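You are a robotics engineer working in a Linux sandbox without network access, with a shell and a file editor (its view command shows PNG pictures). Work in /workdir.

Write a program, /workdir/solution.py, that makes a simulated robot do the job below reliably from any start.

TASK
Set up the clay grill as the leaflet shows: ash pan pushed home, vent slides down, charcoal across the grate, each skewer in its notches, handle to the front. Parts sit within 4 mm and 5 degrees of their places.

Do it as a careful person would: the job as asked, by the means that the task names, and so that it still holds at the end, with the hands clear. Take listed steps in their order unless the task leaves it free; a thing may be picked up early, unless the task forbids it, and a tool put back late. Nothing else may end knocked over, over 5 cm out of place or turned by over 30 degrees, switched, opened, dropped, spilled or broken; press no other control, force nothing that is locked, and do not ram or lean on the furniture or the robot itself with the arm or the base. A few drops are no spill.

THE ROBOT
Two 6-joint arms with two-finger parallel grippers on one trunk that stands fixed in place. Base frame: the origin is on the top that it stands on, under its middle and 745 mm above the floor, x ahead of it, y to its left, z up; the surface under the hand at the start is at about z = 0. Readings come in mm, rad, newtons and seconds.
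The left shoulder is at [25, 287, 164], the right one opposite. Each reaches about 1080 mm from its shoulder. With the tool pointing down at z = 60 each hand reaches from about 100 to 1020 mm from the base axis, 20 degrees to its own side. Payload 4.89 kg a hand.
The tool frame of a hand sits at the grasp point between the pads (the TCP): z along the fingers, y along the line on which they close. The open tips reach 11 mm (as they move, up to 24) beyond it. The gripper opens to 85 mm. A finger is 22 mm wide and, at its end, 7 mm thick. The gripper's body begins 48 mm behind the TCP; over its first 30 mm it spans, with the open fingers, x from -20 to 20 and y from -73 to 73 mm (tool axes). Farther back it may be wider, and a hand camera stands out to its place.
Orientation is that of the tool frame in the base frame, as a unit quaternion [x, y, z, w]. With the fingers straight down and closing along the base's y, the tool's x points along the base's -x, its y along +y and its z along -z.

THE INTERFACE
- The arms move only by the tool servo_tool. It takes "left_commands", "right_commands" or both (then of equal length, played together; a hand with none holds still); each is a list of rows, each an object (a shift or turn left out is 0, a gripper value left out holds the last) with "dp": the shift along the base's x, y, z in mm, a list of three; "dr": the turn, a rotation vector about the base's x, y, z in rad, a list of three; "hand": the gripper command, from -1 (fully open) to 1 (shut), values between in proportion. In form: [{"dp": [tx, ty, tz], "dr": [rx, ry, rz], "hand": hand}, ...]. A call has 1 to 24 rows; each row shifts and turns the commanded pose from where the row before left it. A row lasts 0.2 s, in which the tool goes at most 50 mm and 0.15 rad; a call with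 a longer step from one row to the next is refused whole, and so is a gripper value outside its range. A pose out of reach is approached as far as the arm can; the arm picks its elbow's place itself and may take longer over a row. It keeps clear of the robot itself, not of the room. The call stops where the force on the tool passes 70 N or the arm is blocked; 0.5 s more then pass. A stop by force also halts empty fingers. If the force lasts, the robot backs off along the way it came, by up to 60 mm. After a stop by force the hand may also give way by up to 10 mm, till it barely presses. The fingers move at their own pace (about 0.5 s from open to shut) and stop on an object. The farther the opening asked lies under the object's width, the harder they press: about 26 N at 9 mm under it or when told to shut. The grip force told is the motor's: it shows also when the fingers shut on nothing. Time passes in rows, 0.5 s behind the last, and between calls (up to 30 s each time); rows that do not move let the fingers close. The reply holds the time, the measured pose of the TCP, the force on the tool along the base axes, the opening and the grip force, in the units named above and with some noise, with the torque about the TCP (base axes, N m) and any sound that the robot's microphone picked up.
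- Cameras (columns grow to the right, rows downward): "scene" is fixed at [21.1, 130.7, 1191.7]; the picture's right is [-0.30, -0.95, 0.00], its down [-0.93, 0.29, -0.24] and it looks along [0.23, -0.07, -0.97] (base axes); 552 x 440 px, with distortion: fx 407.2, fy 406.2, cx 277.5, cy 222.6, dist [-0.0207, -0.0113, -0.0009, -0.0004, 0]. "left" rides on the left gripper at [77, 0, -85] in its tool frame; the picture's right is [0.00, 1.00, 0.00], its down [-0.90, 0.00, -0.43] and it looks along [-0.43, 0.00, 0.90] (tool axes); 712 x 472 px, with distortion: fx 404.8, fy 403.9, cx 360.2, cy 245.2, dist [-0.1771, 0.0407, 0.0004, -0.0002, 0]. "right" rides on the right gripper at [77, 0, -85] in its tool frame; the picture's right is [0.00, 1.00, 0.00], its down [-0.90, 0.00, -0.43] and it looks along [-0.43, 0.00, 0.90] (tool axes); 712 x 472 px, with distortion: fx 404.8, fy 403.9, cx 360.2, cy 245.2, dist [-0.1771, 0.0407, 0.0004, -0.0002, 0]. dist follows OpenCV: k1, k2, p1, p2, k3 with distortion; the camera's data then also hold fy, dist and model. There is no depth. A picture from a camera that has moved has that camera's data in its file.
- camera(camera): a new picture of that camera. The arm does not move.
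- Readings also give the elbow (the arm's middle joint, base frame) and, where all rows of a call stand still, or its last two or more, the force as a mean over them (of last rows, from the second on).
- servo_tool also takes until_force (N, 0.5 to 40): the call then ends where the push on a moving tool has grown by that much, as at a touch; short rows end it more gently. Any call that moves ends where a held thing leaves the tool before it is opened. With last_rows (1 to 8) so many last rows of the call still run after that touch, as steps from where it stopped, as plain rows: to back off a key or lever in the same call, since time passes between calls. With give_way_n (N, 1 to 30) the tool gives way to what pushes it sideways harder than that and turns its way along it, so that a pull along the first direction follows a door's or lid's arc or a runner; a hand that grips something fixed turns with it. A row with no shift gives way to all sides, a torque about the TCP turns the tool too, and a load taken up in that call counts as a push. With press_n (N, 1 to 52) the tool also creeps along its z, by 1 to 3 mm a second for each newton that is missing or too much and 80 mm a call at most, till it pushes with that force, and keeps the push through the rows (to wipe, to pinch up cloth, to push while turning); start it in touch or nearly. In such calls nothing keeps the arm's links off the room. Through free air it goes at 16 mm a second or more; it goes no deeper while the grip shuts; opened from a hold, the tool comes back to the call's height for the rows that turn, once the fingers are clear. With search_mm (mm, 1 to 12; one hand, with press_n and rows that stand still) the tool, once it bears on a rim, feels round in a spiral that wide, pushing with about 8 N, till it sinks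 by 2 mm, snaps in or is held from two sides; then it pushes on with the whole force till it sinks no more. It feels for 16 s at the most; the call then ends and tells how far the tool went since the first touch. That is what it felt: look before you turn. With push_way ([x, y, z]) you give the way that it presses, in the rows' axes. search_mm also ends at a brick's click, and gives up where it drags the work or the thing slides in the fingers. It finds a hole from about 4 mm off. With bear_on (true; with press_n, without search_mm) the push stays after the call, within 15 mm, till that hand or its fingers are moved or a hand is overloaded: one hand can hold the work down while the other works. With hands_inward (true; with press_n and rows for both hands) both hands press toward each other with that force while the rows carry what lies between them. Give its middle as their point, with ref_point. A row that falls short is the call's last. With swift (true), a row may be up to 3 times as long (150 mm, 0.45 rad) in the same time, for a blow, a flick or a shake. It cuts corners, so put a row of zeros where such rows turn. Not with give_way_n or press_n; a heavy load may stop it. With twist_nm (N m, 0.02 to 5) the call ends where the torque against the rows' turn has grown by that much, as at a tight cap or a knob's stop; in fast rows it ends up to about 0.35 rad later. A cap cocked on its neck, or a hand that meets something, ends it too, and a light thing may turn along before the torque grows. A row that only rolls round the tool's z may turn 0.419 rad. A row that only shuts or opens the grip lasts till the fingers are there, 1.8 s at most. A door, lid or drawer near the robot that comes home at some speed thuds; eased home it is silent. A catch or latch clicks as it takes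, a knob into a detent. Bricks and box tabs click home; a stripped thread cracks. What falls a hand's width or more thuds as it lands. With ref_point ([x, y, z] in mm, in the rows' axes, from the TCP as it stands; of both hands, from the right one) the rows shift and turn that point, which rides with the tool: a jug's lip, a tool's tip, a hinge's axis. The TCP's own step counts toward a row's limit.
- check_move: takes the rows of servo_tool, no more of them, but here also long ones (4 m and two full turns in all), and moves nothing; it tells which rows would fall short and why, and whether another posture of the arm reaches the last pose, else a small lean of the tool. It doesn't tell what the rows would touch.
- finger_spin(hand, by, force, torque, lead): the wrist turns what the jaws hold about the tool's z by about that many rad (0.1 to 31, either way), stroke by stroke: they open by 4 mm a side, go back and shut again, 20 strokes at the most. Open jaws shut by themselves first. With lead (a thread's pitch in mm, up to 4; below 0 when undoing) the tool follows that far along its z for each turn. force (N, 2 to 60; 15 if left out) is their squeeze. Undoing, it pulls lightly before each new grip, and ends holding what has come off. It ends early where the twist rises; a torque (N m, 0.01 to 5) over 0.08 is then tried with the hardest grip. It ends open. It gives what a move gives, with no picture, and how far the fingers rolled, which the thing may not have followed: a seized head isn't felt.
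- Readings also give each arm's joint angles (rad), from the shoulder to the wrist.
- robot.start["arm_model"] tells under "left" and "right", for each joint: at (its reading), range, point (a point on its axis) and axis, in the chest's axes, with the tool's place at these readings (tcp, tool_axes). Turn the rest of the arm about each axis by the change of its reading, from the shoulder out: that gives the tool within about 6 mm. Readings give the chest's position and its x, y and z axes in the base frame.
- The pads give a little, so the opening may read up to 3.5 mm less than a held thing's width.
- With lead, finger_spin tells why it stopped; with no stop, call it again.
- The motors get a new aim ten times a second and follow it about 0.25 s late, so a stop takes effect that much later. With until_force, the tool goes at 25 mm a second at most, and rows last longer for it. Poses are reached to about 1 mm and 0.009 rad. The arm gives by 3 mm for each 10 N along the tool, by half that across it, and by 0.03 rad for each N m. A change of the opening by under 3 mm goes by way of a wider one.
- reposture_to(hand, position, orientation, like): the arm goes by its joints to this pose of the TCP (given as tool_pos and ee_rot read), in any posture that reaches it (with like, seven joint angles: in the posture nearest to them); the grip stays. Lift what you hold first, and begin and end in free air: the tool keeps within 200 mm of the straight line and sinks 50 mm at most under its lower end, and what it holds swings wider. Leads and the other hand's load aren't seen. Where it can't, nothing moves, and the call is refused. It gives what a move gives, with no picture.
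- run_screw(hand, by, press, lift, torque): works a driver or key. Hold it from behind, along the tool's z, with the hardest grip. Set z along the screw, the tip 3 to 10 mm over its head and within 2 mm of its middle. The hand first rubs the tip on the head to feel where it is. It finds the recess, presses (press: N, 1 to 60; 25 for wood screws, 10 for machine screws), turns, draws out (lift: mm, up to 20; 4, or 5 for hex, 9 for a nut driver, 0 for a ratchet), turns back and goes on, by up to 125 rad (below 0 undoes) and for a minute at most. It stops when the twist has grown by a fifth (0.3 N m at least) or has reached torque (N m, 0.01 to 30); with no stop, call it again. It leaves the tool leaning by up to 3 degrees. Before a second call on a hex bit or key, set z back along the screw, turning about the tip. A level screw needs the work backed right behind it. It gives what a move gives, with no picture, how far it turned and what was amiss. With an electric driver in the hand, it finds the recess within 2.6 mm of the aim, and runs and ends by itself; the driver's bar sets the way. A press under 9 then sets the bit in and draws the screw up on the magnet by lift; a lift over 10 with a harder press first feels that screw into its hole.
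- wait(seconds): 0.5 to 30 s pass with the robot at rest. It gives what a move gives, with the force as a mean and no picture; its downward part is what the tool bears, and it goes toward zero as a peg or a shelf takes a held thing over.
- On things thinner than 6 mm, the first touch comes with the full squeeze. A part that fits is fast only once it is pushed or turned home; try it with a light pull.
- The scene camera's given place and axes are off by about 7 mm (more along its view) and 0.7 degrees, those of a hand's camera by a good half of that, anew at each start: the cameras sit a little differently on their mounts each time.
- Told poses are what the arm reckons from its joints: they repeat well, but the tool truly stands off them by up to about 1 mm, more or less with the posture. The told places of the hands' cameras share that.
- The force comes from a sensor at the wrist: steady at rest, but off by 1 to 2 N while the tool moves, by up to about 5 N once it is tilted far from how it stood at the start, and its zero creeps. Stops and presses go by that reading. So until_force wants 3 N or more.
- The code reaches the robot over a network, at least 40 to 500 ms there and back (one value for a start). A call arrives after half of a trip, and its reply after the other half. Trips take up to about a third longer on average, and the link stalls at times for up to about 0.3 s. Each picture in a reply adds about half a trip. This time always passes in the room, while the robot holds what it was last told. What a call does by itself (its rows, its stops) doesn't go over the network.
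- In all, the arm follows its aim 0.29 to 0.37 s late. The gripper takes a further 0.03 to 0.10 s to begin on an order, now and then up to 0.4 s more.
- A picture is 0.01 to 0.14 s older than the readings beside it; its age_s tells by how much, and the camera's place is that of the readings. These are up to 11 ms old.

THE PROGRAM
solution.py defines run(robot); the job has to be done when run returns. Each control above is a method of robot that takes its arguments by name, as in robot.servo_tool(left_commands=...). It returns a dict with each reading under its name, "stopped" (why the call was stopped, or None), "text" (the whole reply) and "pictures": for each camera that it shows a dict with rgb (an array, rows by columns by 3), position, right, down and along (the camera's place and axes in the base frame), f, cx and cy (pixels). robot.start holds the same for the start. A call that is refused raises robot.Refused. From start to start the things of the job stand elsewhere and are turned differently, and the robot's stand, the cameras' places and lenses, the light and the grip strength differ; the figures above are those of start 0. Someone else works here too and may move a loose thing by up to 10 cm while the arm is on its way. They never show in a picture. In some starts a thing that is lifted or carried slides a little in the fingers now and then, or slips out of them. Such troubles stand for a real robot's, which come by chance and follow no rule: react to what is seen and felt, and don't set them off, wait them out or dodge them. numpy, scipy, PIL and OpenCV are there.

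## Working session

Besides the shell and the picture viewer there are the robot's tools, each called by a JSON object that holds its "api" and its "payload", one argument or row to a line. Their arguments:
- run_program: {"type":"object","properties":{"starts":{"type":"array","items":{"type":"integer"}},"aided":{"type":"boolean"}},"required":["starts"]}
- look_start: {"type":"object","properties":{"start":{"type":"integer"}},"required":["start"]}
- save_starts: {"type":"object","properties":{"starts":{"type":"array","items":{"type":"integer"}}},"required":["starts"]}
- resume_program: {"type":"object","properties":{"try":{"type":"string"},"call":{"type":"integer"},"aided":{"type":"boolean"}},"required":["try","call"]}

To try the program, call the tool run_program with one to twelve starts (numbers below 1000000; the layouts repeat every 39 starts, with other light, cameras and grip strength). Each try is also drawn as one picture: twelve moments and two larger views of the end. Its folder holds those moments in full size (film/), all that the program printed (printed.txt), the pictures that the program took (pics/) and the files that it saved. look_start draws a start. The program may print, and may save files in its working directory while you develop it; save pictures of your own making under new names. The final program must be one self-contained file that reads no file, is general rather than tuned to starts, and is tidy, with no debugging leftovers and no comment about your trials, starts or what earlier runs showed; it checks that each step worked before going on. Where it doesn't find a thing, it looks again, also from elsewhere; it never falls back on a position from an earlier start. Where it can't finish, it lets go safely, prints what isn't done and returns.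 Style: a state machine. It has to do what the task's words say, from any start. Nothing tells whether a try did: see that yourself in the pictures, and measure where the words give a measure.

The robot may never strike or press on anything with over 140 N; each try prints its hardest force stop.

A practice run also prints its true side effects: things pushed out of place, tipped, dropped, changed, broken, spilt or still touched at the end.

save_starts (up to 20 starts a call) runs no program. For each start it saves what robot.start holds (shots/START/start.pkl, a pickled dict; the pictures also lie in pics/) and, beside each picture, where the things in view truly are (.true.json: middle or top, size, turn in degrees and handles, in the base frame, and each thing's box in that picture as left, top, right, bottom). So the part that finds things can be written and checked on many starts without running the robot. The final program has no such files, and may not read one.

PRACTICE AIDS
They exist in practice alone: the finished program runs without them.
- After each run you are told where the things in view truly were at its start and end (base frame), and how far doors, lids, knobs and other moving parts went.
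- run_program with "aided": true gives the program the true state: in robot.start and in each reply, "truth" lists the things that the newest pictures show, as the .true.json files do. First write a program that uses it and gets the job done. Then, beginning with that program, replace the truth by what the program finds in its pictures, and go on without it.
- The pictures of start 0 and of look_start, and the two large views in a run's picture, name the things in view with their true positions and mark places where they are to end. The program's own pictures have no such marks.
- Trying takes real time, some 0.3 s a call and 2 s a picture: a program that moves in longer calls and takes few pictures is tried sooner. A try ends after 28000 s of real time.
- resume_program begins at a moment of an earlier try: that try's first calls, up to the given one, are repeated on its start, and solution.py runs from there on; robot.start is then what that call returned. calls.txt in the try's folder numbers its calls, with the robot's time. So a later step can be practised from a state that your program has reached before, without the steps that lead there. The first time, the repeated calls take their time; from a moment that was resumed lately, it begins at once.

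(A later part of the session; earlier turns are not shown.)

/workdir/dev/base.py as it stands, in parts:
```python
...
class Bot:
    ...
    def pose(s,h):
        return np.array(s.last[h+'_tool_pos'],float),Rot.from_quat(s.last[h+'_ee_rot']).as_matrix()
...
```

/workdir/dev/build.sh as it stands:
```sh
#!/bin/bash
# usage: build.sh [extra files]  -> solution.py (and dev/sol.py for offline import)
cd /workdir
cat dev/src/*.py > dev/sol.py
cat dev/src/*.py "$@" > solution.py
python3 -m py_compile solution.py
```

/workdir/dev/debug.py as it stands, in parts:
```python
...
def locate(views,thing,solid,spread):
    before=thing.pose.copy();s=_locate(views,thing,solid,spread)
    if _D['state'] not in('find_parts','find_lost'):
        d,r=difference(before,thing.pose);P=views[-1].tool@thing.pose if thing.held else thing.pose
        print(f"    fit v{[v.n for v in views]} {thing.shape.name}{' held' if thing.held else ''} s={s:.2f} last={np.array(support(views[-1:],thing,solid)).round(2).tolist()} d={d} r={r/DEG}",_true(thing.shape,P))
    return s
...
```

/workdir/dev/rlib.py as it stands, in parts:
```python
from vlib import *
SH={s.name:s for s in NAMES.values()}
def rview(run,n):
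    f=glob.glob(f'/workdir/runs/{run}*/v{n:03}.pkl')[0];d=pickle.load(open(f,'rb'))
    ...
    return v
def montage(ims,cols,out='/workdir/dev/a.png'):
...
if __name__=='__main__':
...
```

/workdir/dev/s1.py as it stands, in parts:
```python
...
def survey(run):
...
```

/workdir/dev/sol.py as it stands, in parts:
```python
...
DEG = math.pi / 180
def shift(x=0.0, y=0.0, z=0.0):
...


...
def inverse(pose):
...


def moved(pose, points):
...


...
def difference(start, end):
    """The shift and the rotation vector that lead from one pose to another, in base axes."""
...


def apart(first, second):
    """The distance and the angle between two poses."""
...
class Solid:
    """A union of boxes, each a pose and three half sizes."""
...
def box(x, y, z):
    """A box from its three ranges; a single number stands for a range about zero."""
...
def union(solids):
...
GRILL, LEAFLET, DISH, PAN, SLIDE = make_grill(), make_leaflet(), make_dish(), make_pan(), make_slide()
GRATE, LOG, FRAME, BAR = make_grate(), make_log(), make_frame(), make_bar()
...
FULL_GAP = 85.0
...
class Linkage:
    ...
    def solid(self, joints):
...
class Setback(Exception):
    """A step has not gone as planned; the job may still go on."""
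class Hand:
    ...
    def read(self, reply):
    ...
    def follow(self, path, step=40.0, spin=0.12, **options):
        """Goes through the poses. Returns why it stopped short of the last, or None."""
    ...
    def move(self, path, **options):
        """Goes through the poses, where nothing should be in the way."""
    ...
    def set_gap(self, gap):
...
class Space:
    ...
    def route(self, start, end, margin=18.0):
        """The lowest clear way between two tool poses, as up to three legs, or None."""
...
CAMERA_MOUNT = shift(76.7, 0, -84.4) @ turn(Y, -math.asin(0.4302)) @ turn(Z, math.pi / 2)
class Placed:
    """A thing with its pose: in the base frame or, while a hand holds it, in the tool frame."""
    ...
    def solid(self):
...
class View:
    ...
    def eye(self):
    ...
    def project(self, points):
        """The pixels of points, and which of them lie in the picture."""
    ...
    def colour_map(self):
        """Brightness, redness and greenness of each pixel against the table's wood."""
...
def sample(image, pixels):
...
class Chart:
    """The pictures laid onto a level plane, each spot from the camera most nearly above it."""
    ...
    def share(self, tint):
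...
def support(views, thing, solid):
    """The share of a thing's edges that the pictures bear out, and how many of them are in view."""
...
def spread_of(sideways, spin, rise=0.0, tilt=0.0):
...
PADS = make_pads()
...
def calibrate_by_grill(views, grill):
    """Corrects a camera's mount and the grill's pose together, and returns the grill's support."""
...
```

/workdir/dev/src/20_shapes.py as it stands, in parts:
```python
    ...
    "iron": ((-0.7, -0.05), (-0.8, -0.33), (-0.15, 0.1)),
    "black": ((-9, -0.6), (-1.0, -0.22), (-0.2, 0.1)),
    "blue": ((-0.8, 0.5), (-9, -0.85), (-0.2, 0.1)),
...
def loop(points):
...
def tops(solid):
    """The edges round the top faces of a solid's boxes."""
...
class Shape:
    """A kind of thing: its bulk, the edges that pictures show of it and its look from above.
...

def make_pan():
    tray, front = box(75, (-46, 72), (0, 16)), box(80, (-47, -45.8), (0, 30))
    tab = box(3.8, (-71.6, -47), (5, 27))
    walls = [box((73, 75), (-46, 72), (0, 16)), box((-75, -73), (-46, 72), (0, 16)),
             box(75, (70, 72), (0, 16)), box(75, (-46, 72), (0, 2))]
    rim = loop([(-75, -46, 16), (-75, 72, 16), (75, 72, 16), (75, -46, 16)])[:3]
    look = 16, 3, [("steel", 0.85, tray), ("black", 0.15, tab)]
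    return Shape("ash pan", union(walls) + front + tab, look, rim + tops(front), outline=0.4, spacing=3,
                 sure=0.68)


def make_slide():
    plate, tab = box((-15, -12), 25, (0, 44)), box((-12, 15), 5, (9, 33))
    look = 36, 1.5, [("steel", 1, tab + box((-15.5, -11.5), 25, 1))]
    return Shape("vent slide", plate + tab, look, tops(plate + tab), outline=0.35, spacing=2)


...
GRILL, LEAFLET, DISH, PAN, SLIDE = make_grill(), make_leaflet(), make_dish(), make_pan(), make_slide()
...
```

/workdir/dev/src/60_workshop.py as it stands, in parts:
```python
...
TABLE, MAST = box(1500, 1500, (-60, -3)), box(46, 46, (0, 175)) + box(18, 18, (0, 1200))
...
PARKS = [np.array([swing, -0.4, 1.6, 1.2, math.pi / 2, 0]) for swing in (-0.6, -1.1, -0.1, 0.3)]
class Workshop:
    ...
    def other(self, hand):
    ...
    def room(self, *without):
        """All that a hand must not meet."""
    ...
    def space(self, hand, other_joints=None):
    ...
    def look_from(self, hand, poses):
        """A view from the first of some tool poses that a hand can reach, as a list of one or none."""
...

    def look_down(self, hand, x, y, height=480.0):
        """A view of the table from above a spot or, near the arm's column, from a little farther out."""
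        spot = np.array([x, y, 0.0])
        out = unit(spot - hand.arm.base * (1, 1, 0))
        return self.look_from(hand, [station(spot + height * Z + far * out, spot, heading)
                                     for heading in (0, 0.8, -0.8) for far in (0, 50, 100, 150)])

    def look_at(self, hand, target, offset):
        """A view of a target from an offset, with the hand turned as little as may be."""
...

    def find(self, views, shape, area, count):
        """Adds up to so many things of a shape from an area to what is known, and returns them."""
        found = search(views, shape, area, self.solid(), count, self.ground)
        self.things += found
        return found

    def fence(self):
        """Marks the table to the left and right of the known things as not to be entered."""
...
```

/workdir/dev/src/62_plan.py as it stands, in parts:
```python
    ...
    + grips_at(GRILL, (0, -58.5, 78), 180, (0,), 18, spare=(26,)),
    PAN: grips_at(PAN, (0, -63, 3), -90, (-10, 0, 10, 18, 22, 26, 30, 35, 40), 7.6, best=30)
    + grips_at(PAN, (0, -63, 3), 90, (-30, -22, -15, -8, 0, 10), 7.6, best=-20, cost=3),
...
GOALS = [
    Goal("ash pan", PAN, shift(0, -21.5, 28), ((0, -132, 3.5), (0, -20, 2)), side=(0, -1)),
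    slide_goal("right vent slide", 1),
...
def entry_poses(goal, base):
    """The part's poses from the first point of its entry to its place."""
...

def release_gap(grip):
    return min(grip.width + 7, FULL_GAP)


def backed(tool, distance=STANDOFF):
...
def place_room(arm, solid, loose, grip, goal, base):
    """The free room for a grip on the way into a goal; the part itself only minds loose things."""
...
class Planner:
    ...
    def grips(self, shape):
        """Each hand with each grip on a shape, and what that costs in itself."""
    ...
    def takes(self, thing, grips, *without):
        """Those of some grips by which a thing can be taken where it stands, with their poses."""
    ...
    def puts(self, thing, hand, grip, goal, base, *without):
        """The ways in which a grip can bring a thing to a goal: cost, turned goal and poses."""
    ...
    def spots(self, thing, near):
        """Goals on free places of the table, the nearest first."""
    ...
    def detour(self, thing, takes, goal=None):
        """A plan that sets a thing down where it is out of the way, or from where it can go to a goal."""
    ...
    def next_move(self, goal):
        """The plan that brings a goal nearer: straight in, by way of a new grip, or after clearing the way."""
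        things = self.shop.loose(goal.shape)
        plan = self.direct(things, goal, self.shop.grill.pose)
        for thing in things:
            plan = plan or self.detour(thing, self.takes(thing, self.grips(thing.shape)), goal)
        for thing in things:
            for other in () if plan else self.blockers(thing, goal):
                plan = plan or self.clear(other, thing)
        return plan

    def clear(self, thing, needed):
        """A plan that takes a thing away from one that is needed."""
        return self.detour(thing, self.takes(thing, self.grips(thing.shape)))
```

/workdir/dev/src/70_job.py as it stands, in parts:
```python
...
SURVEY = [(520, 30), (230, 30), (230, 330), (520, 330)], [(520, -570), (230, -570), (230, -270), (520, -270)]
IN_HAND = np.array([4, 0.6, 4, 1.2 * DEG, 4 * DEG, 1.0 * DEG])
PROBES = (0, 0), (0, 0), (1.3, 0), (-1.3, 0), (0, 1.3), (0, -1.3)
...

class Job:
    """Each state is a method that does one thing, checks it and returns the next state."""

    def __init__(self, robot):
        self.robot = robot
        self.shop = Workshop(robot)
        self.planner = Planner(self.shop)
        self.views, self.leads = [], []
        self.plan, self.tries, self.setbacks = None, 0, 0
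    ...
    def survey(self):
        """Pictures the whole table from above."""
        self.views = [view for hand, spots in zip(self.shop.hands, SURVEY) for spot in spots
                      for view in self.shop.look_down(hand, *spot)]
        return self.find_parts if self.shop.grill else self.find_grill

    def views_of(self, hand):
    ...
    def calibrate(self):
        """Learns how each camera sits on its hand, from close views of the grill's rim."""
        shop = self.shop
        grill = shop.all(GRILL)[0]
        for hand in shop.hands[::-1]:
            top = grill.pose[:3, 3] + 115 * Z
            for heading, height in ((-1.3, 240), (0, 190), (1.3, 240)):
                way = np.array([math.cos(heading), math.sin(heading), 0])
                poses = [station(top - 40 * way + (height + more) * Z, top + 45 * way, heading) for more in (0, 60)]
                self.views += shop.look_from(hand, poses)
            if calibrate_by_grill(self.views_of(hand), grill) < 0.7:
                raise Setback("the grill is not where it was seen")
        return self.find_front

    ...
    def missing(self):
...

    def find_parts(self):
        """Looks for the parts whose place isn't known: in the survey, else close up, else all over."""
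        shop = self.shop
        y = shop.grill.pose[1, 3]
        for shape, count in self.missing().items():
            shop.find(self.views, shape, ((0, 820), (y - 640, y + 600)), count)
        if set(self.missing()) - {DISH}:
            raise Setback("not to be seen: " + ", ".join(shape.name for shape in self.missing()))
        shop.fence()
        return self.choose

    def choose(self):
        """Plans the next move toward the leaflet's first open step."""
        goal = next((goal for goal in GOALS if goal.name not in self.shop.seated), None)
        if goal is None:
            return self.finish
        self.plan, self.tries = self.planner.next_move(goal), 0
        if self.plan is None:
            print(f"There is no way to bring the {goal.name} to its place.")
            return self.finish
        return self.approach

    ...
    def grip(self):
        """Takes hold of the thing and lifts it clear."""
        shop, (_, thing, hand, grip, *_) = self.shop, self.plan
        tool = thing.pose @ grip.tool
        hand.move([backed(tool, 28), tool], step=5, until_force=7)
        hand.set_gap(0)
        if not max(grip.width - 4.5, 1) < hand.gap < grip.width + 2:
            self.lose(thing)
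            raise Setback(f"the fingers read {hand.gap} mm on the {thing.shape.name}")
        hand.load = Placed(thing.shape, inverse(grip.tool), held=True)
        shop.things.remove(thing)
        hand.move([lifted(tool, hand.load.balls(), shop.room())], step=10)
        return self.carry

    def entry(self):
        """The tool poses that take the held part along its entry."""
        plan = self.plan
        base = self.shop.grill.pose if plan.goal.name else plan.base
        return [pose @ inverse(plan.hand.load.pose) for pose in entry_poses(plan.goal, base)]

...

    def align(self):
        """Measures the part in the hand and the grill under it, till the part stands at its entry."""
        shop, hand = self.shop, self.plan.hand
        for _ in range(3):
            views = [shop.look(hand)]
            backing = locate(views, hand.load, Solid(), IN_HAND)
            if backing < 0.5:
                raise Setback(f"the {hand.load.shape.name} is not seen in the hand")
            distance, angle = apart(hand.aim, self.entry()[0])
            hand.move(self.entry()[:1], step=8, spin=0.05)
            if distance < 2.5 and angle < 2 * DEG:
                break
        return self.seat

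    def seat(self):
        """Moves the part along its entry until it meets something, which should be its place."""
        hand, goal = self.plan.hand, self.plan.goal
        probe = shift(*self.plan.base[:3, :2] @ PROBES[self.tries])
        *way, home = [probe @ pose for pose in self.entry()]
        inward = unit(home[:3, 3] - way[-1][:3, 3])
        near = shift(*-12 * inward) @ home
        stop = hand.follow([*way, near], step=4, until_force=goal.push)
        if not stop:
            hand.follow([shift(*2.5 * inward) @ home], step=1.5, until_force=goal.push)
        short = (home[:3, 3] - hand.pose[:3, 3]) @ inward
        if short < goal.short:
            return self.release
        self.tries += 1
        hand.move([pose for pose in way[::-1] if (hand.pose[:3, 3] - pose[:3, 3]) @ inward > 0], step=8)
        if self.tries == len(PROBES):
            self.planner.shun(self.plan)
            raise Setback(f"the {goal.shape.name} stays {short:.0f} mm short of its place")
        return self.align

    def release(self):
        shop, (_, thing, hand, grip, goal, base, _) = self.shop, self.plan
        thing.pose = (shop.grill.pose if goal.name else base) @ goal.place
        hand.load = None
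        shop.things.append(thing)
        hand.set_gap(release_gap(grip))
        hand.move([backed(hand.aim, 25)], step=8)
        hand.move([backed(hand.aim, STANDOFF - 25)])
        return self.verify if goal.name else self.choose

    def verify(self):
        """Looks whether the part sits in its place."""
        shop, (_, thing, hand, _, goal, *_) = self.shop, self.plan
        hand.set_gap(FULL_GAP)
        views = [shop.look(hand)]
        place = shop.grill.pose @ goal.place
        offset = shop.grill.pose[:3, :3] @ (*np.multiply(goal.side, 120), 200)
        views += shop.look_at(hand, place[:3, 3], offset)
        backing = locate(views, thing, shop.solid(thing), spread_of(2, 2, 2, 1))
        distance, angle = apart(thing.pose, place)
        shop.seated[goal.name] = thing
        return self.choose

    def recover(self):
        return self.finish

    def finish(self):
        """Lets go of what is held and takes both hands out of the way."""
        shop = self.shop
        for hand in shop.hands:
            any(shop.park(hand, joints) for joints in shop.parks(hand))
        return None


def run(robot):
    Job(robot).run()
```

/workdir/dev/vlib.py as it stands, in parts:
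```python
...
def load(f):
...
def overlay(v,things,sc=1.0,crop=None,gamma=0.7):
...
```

```bash
cd /workdir/dev && cat > s2.py <<'EOF'
from s1 import *
ims=[]
for run in sys.argv[1:]:
    V,T,g=survey(run)
    for h in('left','right'):
        m=[v for v in V if v.hand==h][0].mount;d,r=difference(CAMERA_MOUNT,m.pose);print(h,d,r/DEG,'pads',support([v for v in V if v.hand==h][:1],Placed(PADS,np.eye(4),True),Solid()))
    for v in V:
        level = np.log(v.rgb + 0.04 * np.percentile(v.rgb, 75));c=level @ np.float32([[1 / 3, 1, -0.5], [1 / 3, 0, 1], [1 / 3, -1, -0.5]])
        print(v.n,v.hand,(c-v.colour_map())[0,0],np.round(support([v],g,Solid()),2))
    ch=Chart(V,((0,820),(-600,640)),25,2,g.solid())
    ims.append(np.dstack([ch.share('steel'),ch.share('wood'),ch.share('black')])[::-1,:].transpose(1,0,2)[::-1])
cv2.imwrite('a.png',(np.hstack(ims)*255).astype(np.uint8))
EOF
python3 s2.py 012_start1 012_start4
```

```text
left [ 0.37 -3.17  1.25] [ 0.06  0.31 -0.32] pads (np.float64(0.9577404260803272), np.float64(119.34485939221359))
right [-3.65 -2.44  4.39] [ 0.29 -0.19 -0.36] pads (np.float64(0.896909407783721), np.float64(119.84653486084525))
1 left [4.62 0.62 0.05] [  0.99 340.  ]
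2 left [4.9  0.63 0.06] [  0.98 144.01]
3 left [4.95 0.61 0.06] [0.51 3.15]
4 left [4.77 0.61 0.05] [  0.99 230.18]
5 right [4.72 0.63 0.05] [0. 0.]
6 right [4.37 0.59 0.04] [0. 0.]
7 right [4.79 0.67 0.06] [0. 0.]
8 right [4.67 0.65 0.05] [  0.69 194.75]
9 right [4.65 0.66 0.05] [  0.99 269.  ]
10 right [4.07 0.62 0.04] [  0.99 302.  ]
11 right [4.61 0.62 0.04] [  0.99 264.  ]
12 left [4.73 0.63 0.05] [  0.99 279.  ]
13 left [4.45 0.59 0.04] [  0.99 320.  ]
14 left [4.77 0.59 0.05] [  0.99 275.  ]
left [-1.09  1.32 -1.24] [-0.27 -0.12 -0.11] pads (np.float64(0.8897503198105753), np.float64(118.48506947365308))
right [ 0.32  3.69 -3.11] [-0.01  0.06 -0.3 ] pads (np.float64(0.8305756475394707), np.float64(117.70887749277287))
1 left [4.68 0.59 0.04] [  0.99 340.  ]
2 left [4.92 0.59 0.04] [  0.98 156.91]
3 left [4.8  0.58 0.04] [0. 0.]
4 left [4.77 0.59 0.04] [  0.94 215.62]
5 right [4.85 0.61 0.04] [0. 0.]
6 right [4.74 0.61 0.04] [0. 0.]
7 right [4.94 0.62 0.04] [0.59 5.39]
8 right [4.82 0.62 0.04] [  0.76 215.99]
9 right [4.84 0.63 0.04] [  0.94 274.  ]
10 right [4.84 0.62 0.03] [  0.86 340.  ]
11 right [4.87 0.62 0.03] [  0.91 279.  ]
12 left [4.68 0.6  0.04] [  0.99 275.  ]
13 left [4.82 0.58 0.03] [  0.99 321.  ]
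14 left [4.75 0.59 0.03] [  0.99 271.  ]
```

View /workdir/dev/a.png

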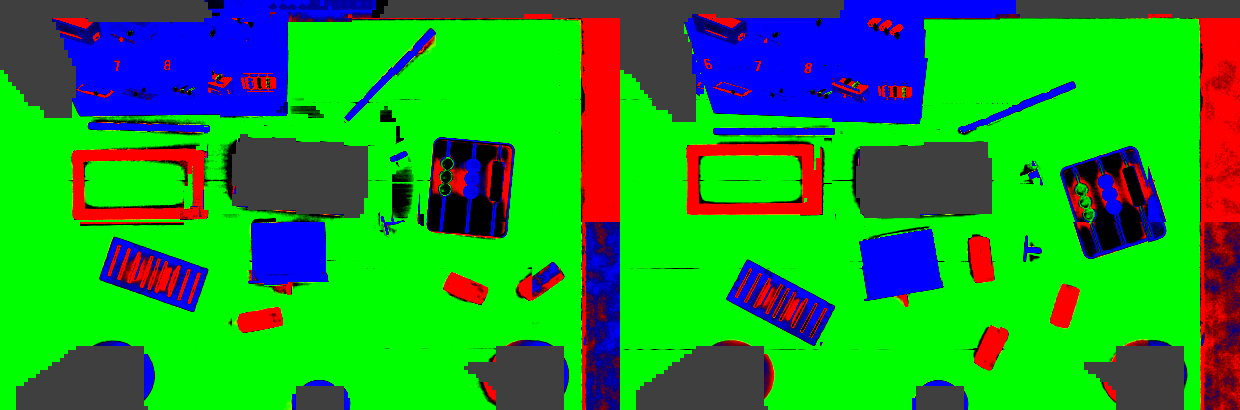

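```bash
cd /workdir/dev && cat > s3.py <<'EOF'
from s1 import *
V,T,g=survey('012_start4')
ims=[overlay(v,[g,Placed(PADS,np.eye(4),True)]+[t for t in T if t.shape in(LOG,SLIDE,PAN)],1.0) for v in V if v.n in(7,8,9,10,11,13)]
montage(ims,2)
W=[v for v in V if v.hand=='right']
for k in range(3):
    calibrate_by_grill(W,g);m=W[0].mount;d,r=difference(CAMERA_MOUNT,m.pose);print(d,r/DEG,[round(support([v],g,Solid())[0],2) for v in W])
EOF
python3 s3.py
```

```text
[ 0.35  3.74 -2.78] [-0.    0.05 -0.28] [0.0, 0.0, np.float64(0.4), np.float64(0.87), np.float64(0.99), np.float64(0.99), np.float64(0.99)]
[ 0.34  3.74 -2.78] [-0.    0.05 -0.28] [0.0, 0.0, np.float64(0.41), np.float64(0.87), np.float64(0.99), np.float64(0.99), np.float64(0.99)]
[ 0.34  3.74 -2.79] [-0.    0.05 -0.28] [0.0, 0.0, np.float64(0.4), np.float64(0.87), np.float64(0.99), np.float64(0.99), np.float64(0.99)]
```

View /workdir/dev/a.png

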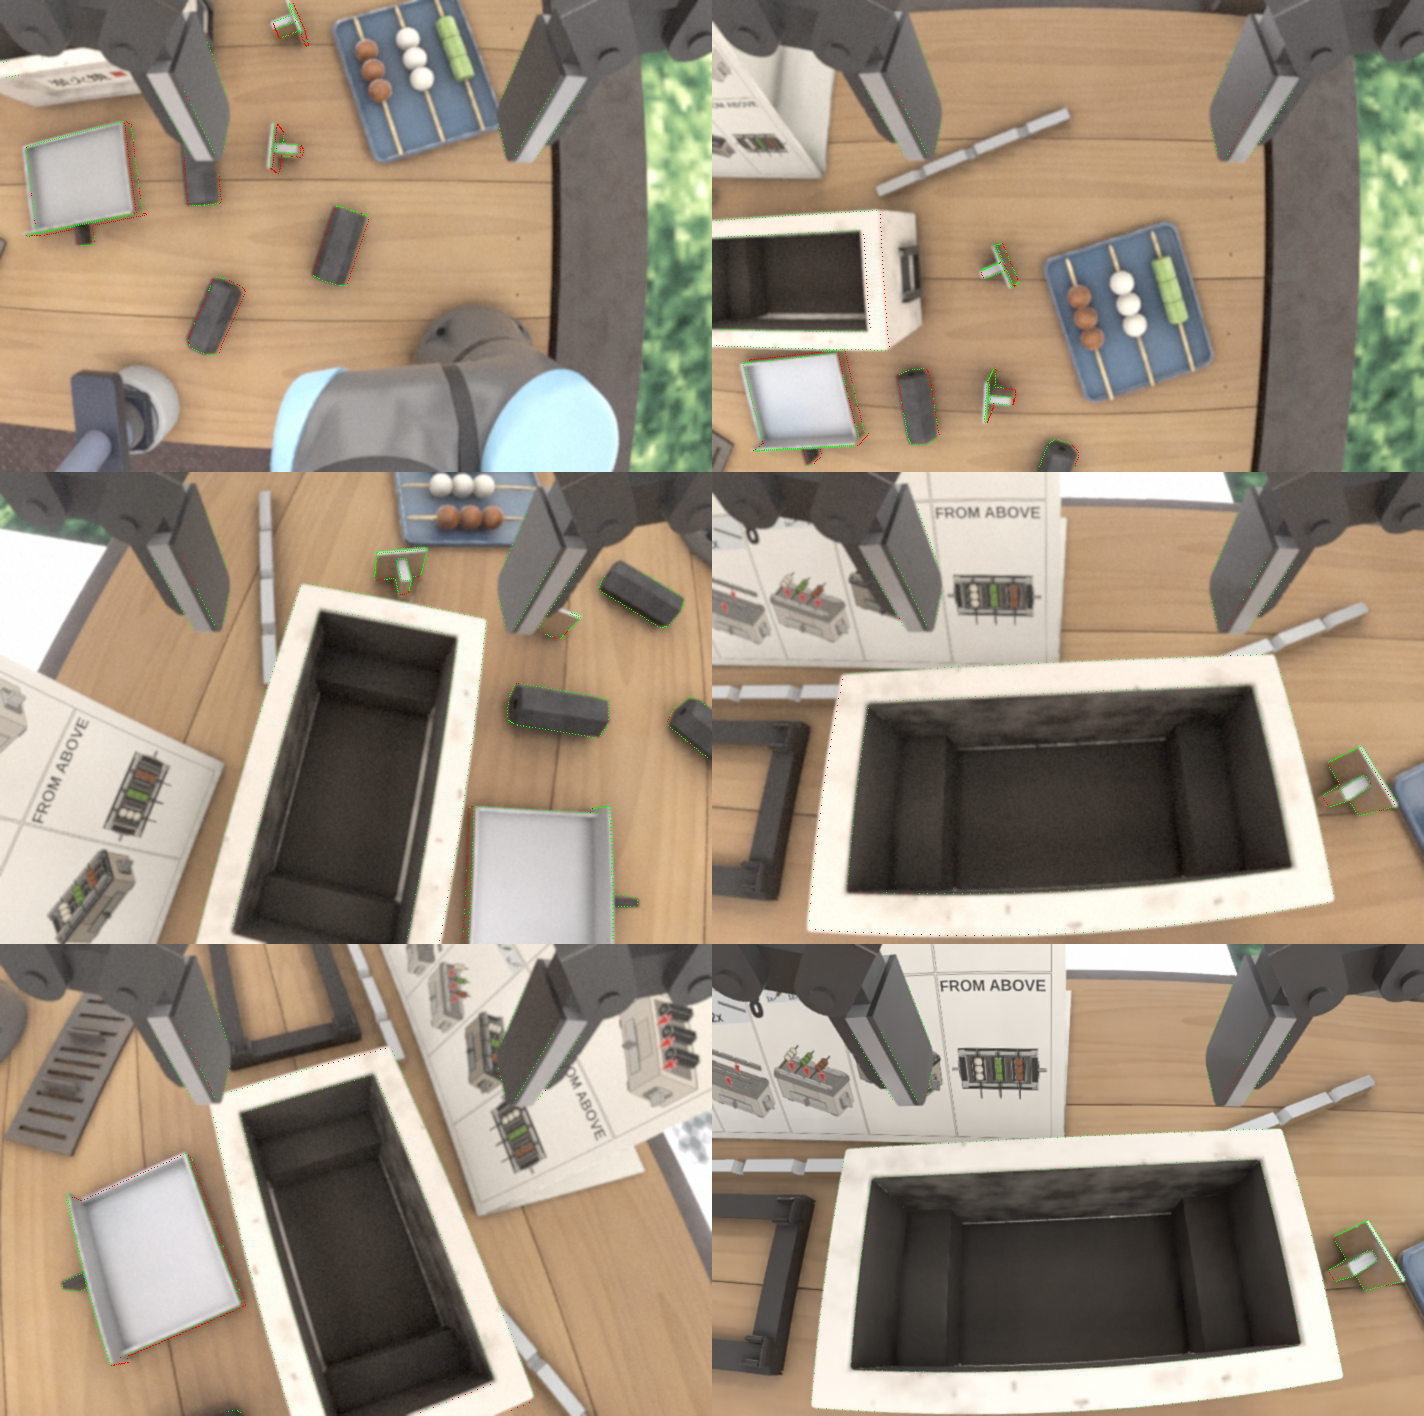

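```bash
cd /workdir/dev && python3 rlib.py 012_start4 b 17 19 22 23 24 27
```

```text
(no output)
```

View /workdir/dev/a.png

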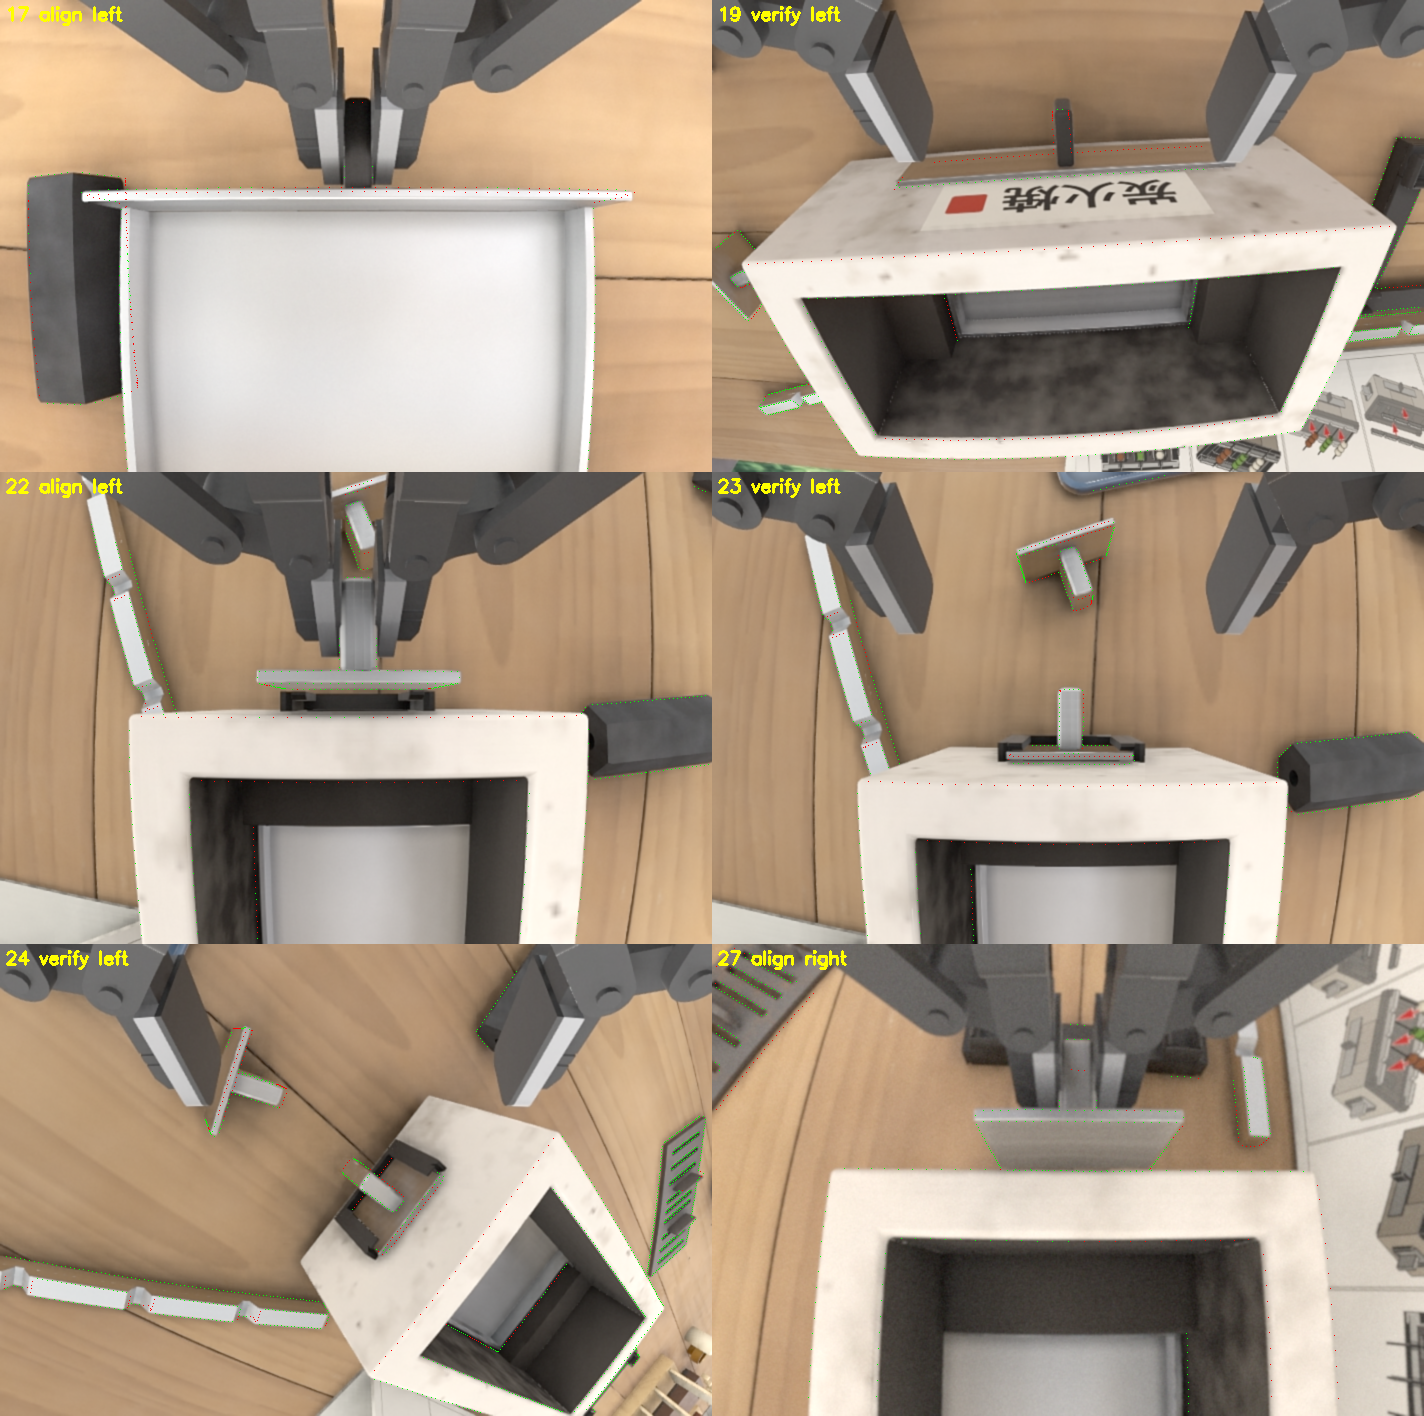

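```bash
cd /workdir/dev && cat > s4.py <<'EOF'
from s1 import *
ims=[]
V,T,g=survey('012_start4');p=[t for t in T if t.shape is PAN][0]
for v,z in((rview('012_start4',15),30),(rview('012_start4',15),16),([v for v in V if v.n==2][0],16),([v for v in V if v.n==2][0],30)):
    xs,ys=np.meshgrid(np.arange(-30,100,0.25),np.arange(80,-80,-0.25))
    P=moved(p.pose,np.dstack([xs,ys,np.full_like(xs,z)]).reshape(-1,3));px,ok=v.project(P)
    im=sample(v.rgb,px.reshape(*xs.shape,2))[:,:,::-1].clip(0,255).astype(np.uint8).copy()
    for y in (-72,-48,-45,-42,70,72): cv2.line(im,(0,int((80-y)*4)),(60,int((80-y)*4)),(0,0,255),1);cv2.line(im,(460,int((80-y)*4)),(520,int((80-y)*4)),(0,0,255),1)
    print(moved(inverse(p.pose),v.eye()))
    ims.append(im)
montage(ims,4)
EOF
python3 s4.py
```

```text
[  1.35 -55.54 202.31]
[  1.35 -55.54 202.31]
[ 39.05 -50.91 480.23]
[ 39.05 -50.91 480.23]
```

View /workdir/dev/a.png

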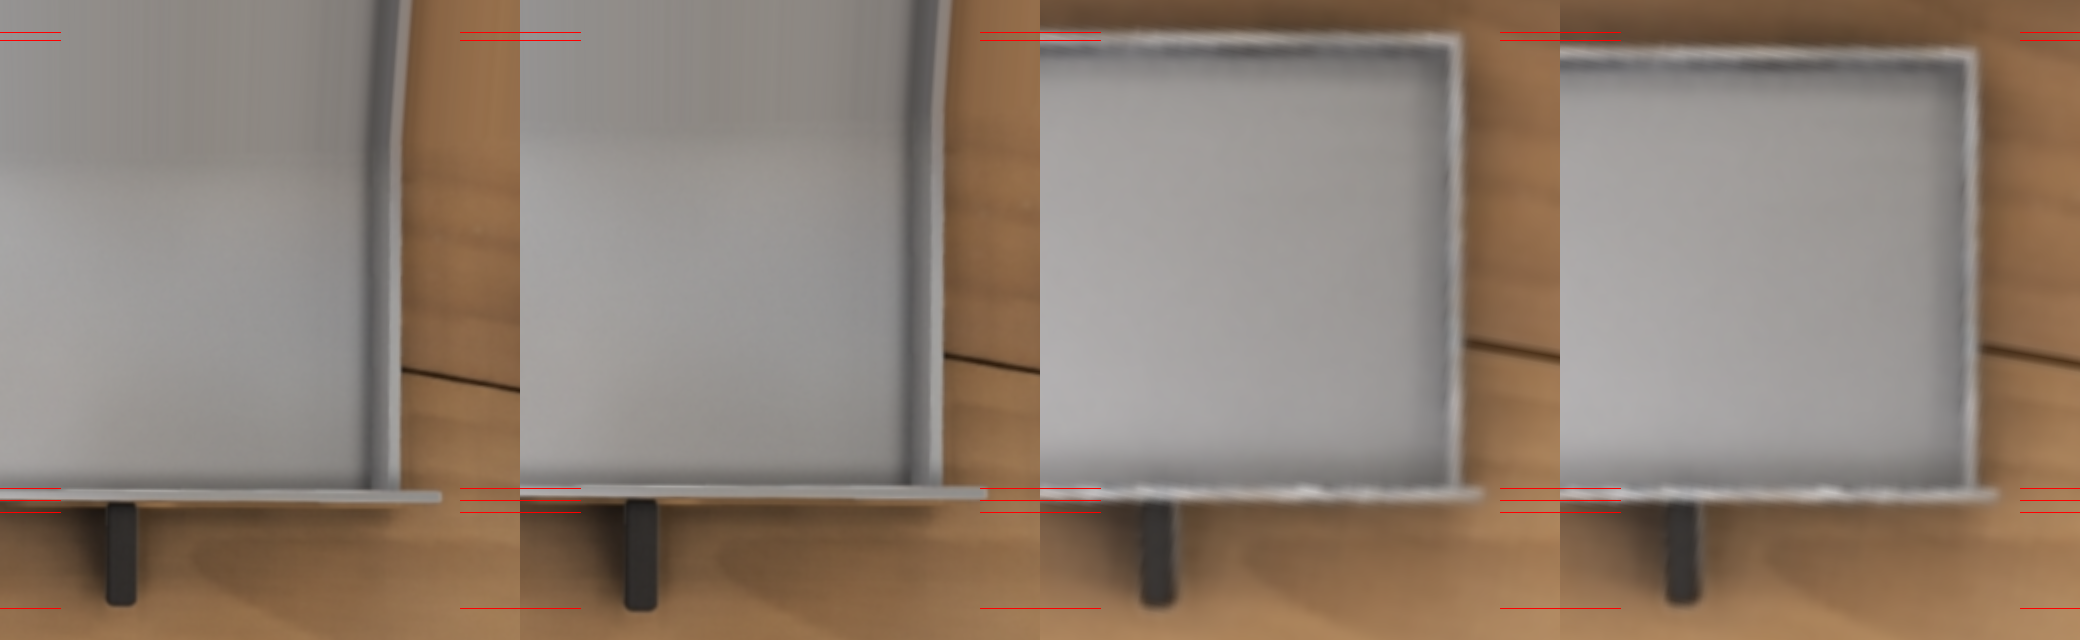

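```bash
cd /workdir/dev && python3 - <<'EOF'
p='src/20_shapes.py';s=open(p).read()
old=s[s.index('def make_pan'):s.index('def make_slide')]
new='''def make_pan():
    tray, front = box(75, (-43, 72), (0, 16)), box(80, (-45.8, -42.8), (0, 30))
    tab = box(3.8, (-71.7, -45.8), (5, 27))
    walls = [box((72, 75), (-43, 72), (0, 16)), box((-75, -72), (-43, 72), (0, 16)),
             box(75, (69, 72), (0, 16)), box(75, (-43, 72), (0, 3))]
    rim = loop([(-75, -43, 16), (-75, 72, 16), (75, 72, 16), (75, -43, 16)])[:3]
    look = 16, 3, [("steel", 0.85, tray), ("black", 0.15, tab)]
    return Shape("ash pan", union(walls) + front + tab, look, rim + tops(front), outline=0.4, spacing=3)


'''
s=s.replace(old,new).replace('"black": ((-9, -0.6)','"black": ((-9, -0.55)')
open(p,'w').write(s)
p='src/62_plan.py';s=open(p).read()
s=s.replace("shift(0, -21.5, 28), ((0, -132, 3.5), (0, -20, 2))","shift(0, -24.7, 27), ((0, -127, 4), (0, -25, 2))").replace("(0, -63, 3)","(0, -62, 3)")
s=s.replace('''    def clear(self, thing, needed):
        """A plan that takes a thing away from one that is needed."""
        return self.detour(thing, self.takes(thing, self.grips(thing.shape)))
''','''    def set_down(self, plan):
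        """A plan that brings the thing in the hand to a free place on the table."""
        hand, thing = plan.hand, plan.thing
        grip = plan.grip._replace(tool=inverse(hand.load.pose))
        for spot in self.spots(thing, hand.pose[:3, 3]):
            for _, goal, poses in self.puts(thing, hand, grip, spot, np.eye(4)):
                if self.shop.space(hand, PARKS[1]).route(hand.aim, poses[-2]):
                    return plan._replace(goal=goal, base=np.eye(4))
        return None
''').replace("plan or self.clear(other, thing)","plan or self.detour(other, self.takes(other, self.grips(other.shape)))")
open(p,'w').write(s)

p='src/70_job.py';s=open(p).read()
s=s.replace('''        self.views = [view for hand, spots in zip(self.shop.hands, SURVEY) for spot in spots
                      for view in self.shop.look_down(hand, *spot)]
        return self.find_parts if self.shop.grill else self.find_grill
''','''        self.views = self.shop.survey(SURVEY)
        return self.find_grill
''')
s=s.replace('''                self.views += shop.look_from(hand, poses)
            if calibrate_by_grill(self.views_of(hand), grill) < 0.7:''','''                close += shop.look_from(hand, poses)
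            if calibrate_by_grill(self.views_of(hand) + close, grill) < 0.7:''').replace('''            top = grill.pose[:3, 3] + 115 * Z
''','''            top, close = grill.pose[:3, 3] + 115 * Z, []
''')
old=s[s.index('    def find_parts'):s.index('    def choose')]
new='''    def searches(self):
        """Ever more views in which to look for parts, each with its area."""
        shop = self.shop
        middle = shop.grill.pose[1, 3]
        table = (0, 820), (middle - 640, middle + 600)
        views, leads, self.views, self.leads = self.views, self.leads, [], []
        for x, y, _ in leads[::-1]:
            for offset in ((0, 0, 380), (110, 0, 300), (-110, 0, 300)):
                yield shop.look_near((x, y, 0), offset), ((x - 220, x + 220), (y - 220, y + 220))
        for height in (480, 400, 330):
            views = views or shop.survey(survey_spots(middle, height), height)
            yield views, table
            for view in views:
                x, y, _ = view.eye()
                yield [view], ((x - 260, x + 260), (max(y - 340, table[1][0]), min(y + 340, table[1][1])))
            views = []

    def find_parts(self):
        """Looks for the parts whose place isn't known, until each is found."""
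        searches = self.searches()
        while set(self.missing()) - {DISH}:
            views, area = next(searches, (None, None))
            if views is None:
                print("Not to be seen: " + ", ".join(shape.name for shape in self.missing()))
                return self.finish
            for shape, count in self.missing().items() if views else ():
                self.shop.find(views, shape, area, count)
        self.shop.fence()
        return self.choose

'''
s=s.replace(old,new)
s=s.replace('''IN_HAND =''','''IN_HAND =''')
s=s.replace('''class Job:''','''def survey_spots(middle, height):
    """For each hand, the spots from above which a camera at a height sees its side of the grill."""
    rows = np.arange(220, 700, 0.55 * height)
    return [[(x, middle + side * far) for far in np.arange(0.3 * height, 560, 0.6 * height) for x in rows]
            for side in (1, -1)]


class Job:''')
old=s[s.index('    def align'):s.index('    def seat')]
new='''    def align(self):
        """Measures the part in the hand, until it stands true before its entry."""
        shop, (_, thing, hand, grip, goal, base, _) = self.shop, self.plan
        for _ in range(3):
            views, believed = [shop.look(hand)], hand.load.pose
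            for scale in (1, 3):
                hand.load.pose = believed
                if locate(views, hand.load, Solid(), scale * IN_HAND) > 0.7:
                    break
            else:
                hand.load.pose = believed
                raise Setback(f"the {thing.shape.name} is not seen in the hand")
            held = grip._replace(tool=inverse(hand.load.pose))
            if place_room(hand.arm, shop.room(), MAST, held, goal, base)[0] < -2:
                raise Setback(f"the {thing.shape.name} has slid too far in the fingers")
            distance, angle = apart(hand.aim, self.entry()[0])
            hand.move(self.entry()[:1], step=8, spin=0.05)
            if distance < 2.5 and angle < 2 * DEG:
                break
        return self.seat

'''
s=s.replace(old,new)
old=s[s.index('    def recover'):s.index('    def finish')]
new='''    def recover(self):
        """After a setback: sets down what a hand still holds, or frees the hand and looks again."""
        shop = self.shop
        reply = self.robot.wait(seconds=0.5)
        for hand in shop.hands:
            hand.read(reply)
            hand.aim = hand.pose
        if not shop.grill:
            return self.survey
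        if self.plan:
            hand, grip = self.plan.hand, self.plan.grip
            if hand.load and holds(hand.gap, grip):
                plan, self.tries = self.planner.set_down(self.plan), 0
                self.plan = plan or self.plan
                return self.carry if plan else self.finish
            if hand.load:
                self.leads.append((hand.pose @ hand.load.pose)[:3, 3])
                hand.load = None
            if hand.gap < grip.opening - 3:
                hand.set_gap(grip.opening)
            if hand.pose[2, 3] < 180:
                hand.follow([backed(hand.aim)], step=15)
            hand.set_gap(FULL_GAP)
        self.plan = None
        return self.find_parts

'''
s=s.replace(old,new)
s=s.replace("if not max(grip.width - 4.5, 1) < hand.gap < grip.width + 2:","if not holds(hand.gap, grip):")
s=s.replace('''        plan = self.plan
        base = self.shop.grill.pose if plan.goal.name else plan.base
        return [pose @ inverse(plan.hand.load.pose) for pose in entry_poses(plan.goal, base)]''','''        plan = self.plan
        return [pose @ inverse(plan.hand.load.pose) for pose in entry_poses(plan.goal, plan.base)]''')
s=s.replace("(shop.grill.pose if goal.name else base) @ goal.place","base @ goal.place")
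s=s.replace("spread_of(2, 2, 2, 1))","spread_of(1.2, 1, 1, 0.7))")
open(p,'w').write(s)

p='src/62_plan.py';s=open(p).read()
s=s.replace('''def release_gap''','''def holds(gap, grip):
    """Whether the fingers' gap is that of a grip on its thing."""
    return max(grip.width - 4.5, 1) < gap < grip.width + 2


def release_gap''')
open(p,'w').write(s)

p='src/60_workshop.py';s=open(p).read()
s=s.replace('''    def find(self''','''    def look_near(self, target, offset):
        """Such a view by whichever hand can take it, the one that is out first."""
        for hand in sorted(self.hands, key=lambda hand: math.dist(hand.pose[:3, 3], target)):
            views = self.look_at(hand, np.array(target), offset)
            if views:
                return views
        return []

    def survey(self, spots, height=480.0):
        """Views of the table from above, from a list of spots for each hand."""
        return [view for hand, own in zip(self.hands, spots) for spot in own
                for view in self.look_down(hand, *spot, height)]

    def find(self''').replace("def look_down(self, hand, x, y, height=480.0):","def look_down(self, hand, x, y, height):")
open(p,'w').write(s)
EOF
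cd .. ; dev/build.sh dev/debug.py
```

```text
(no output)
```

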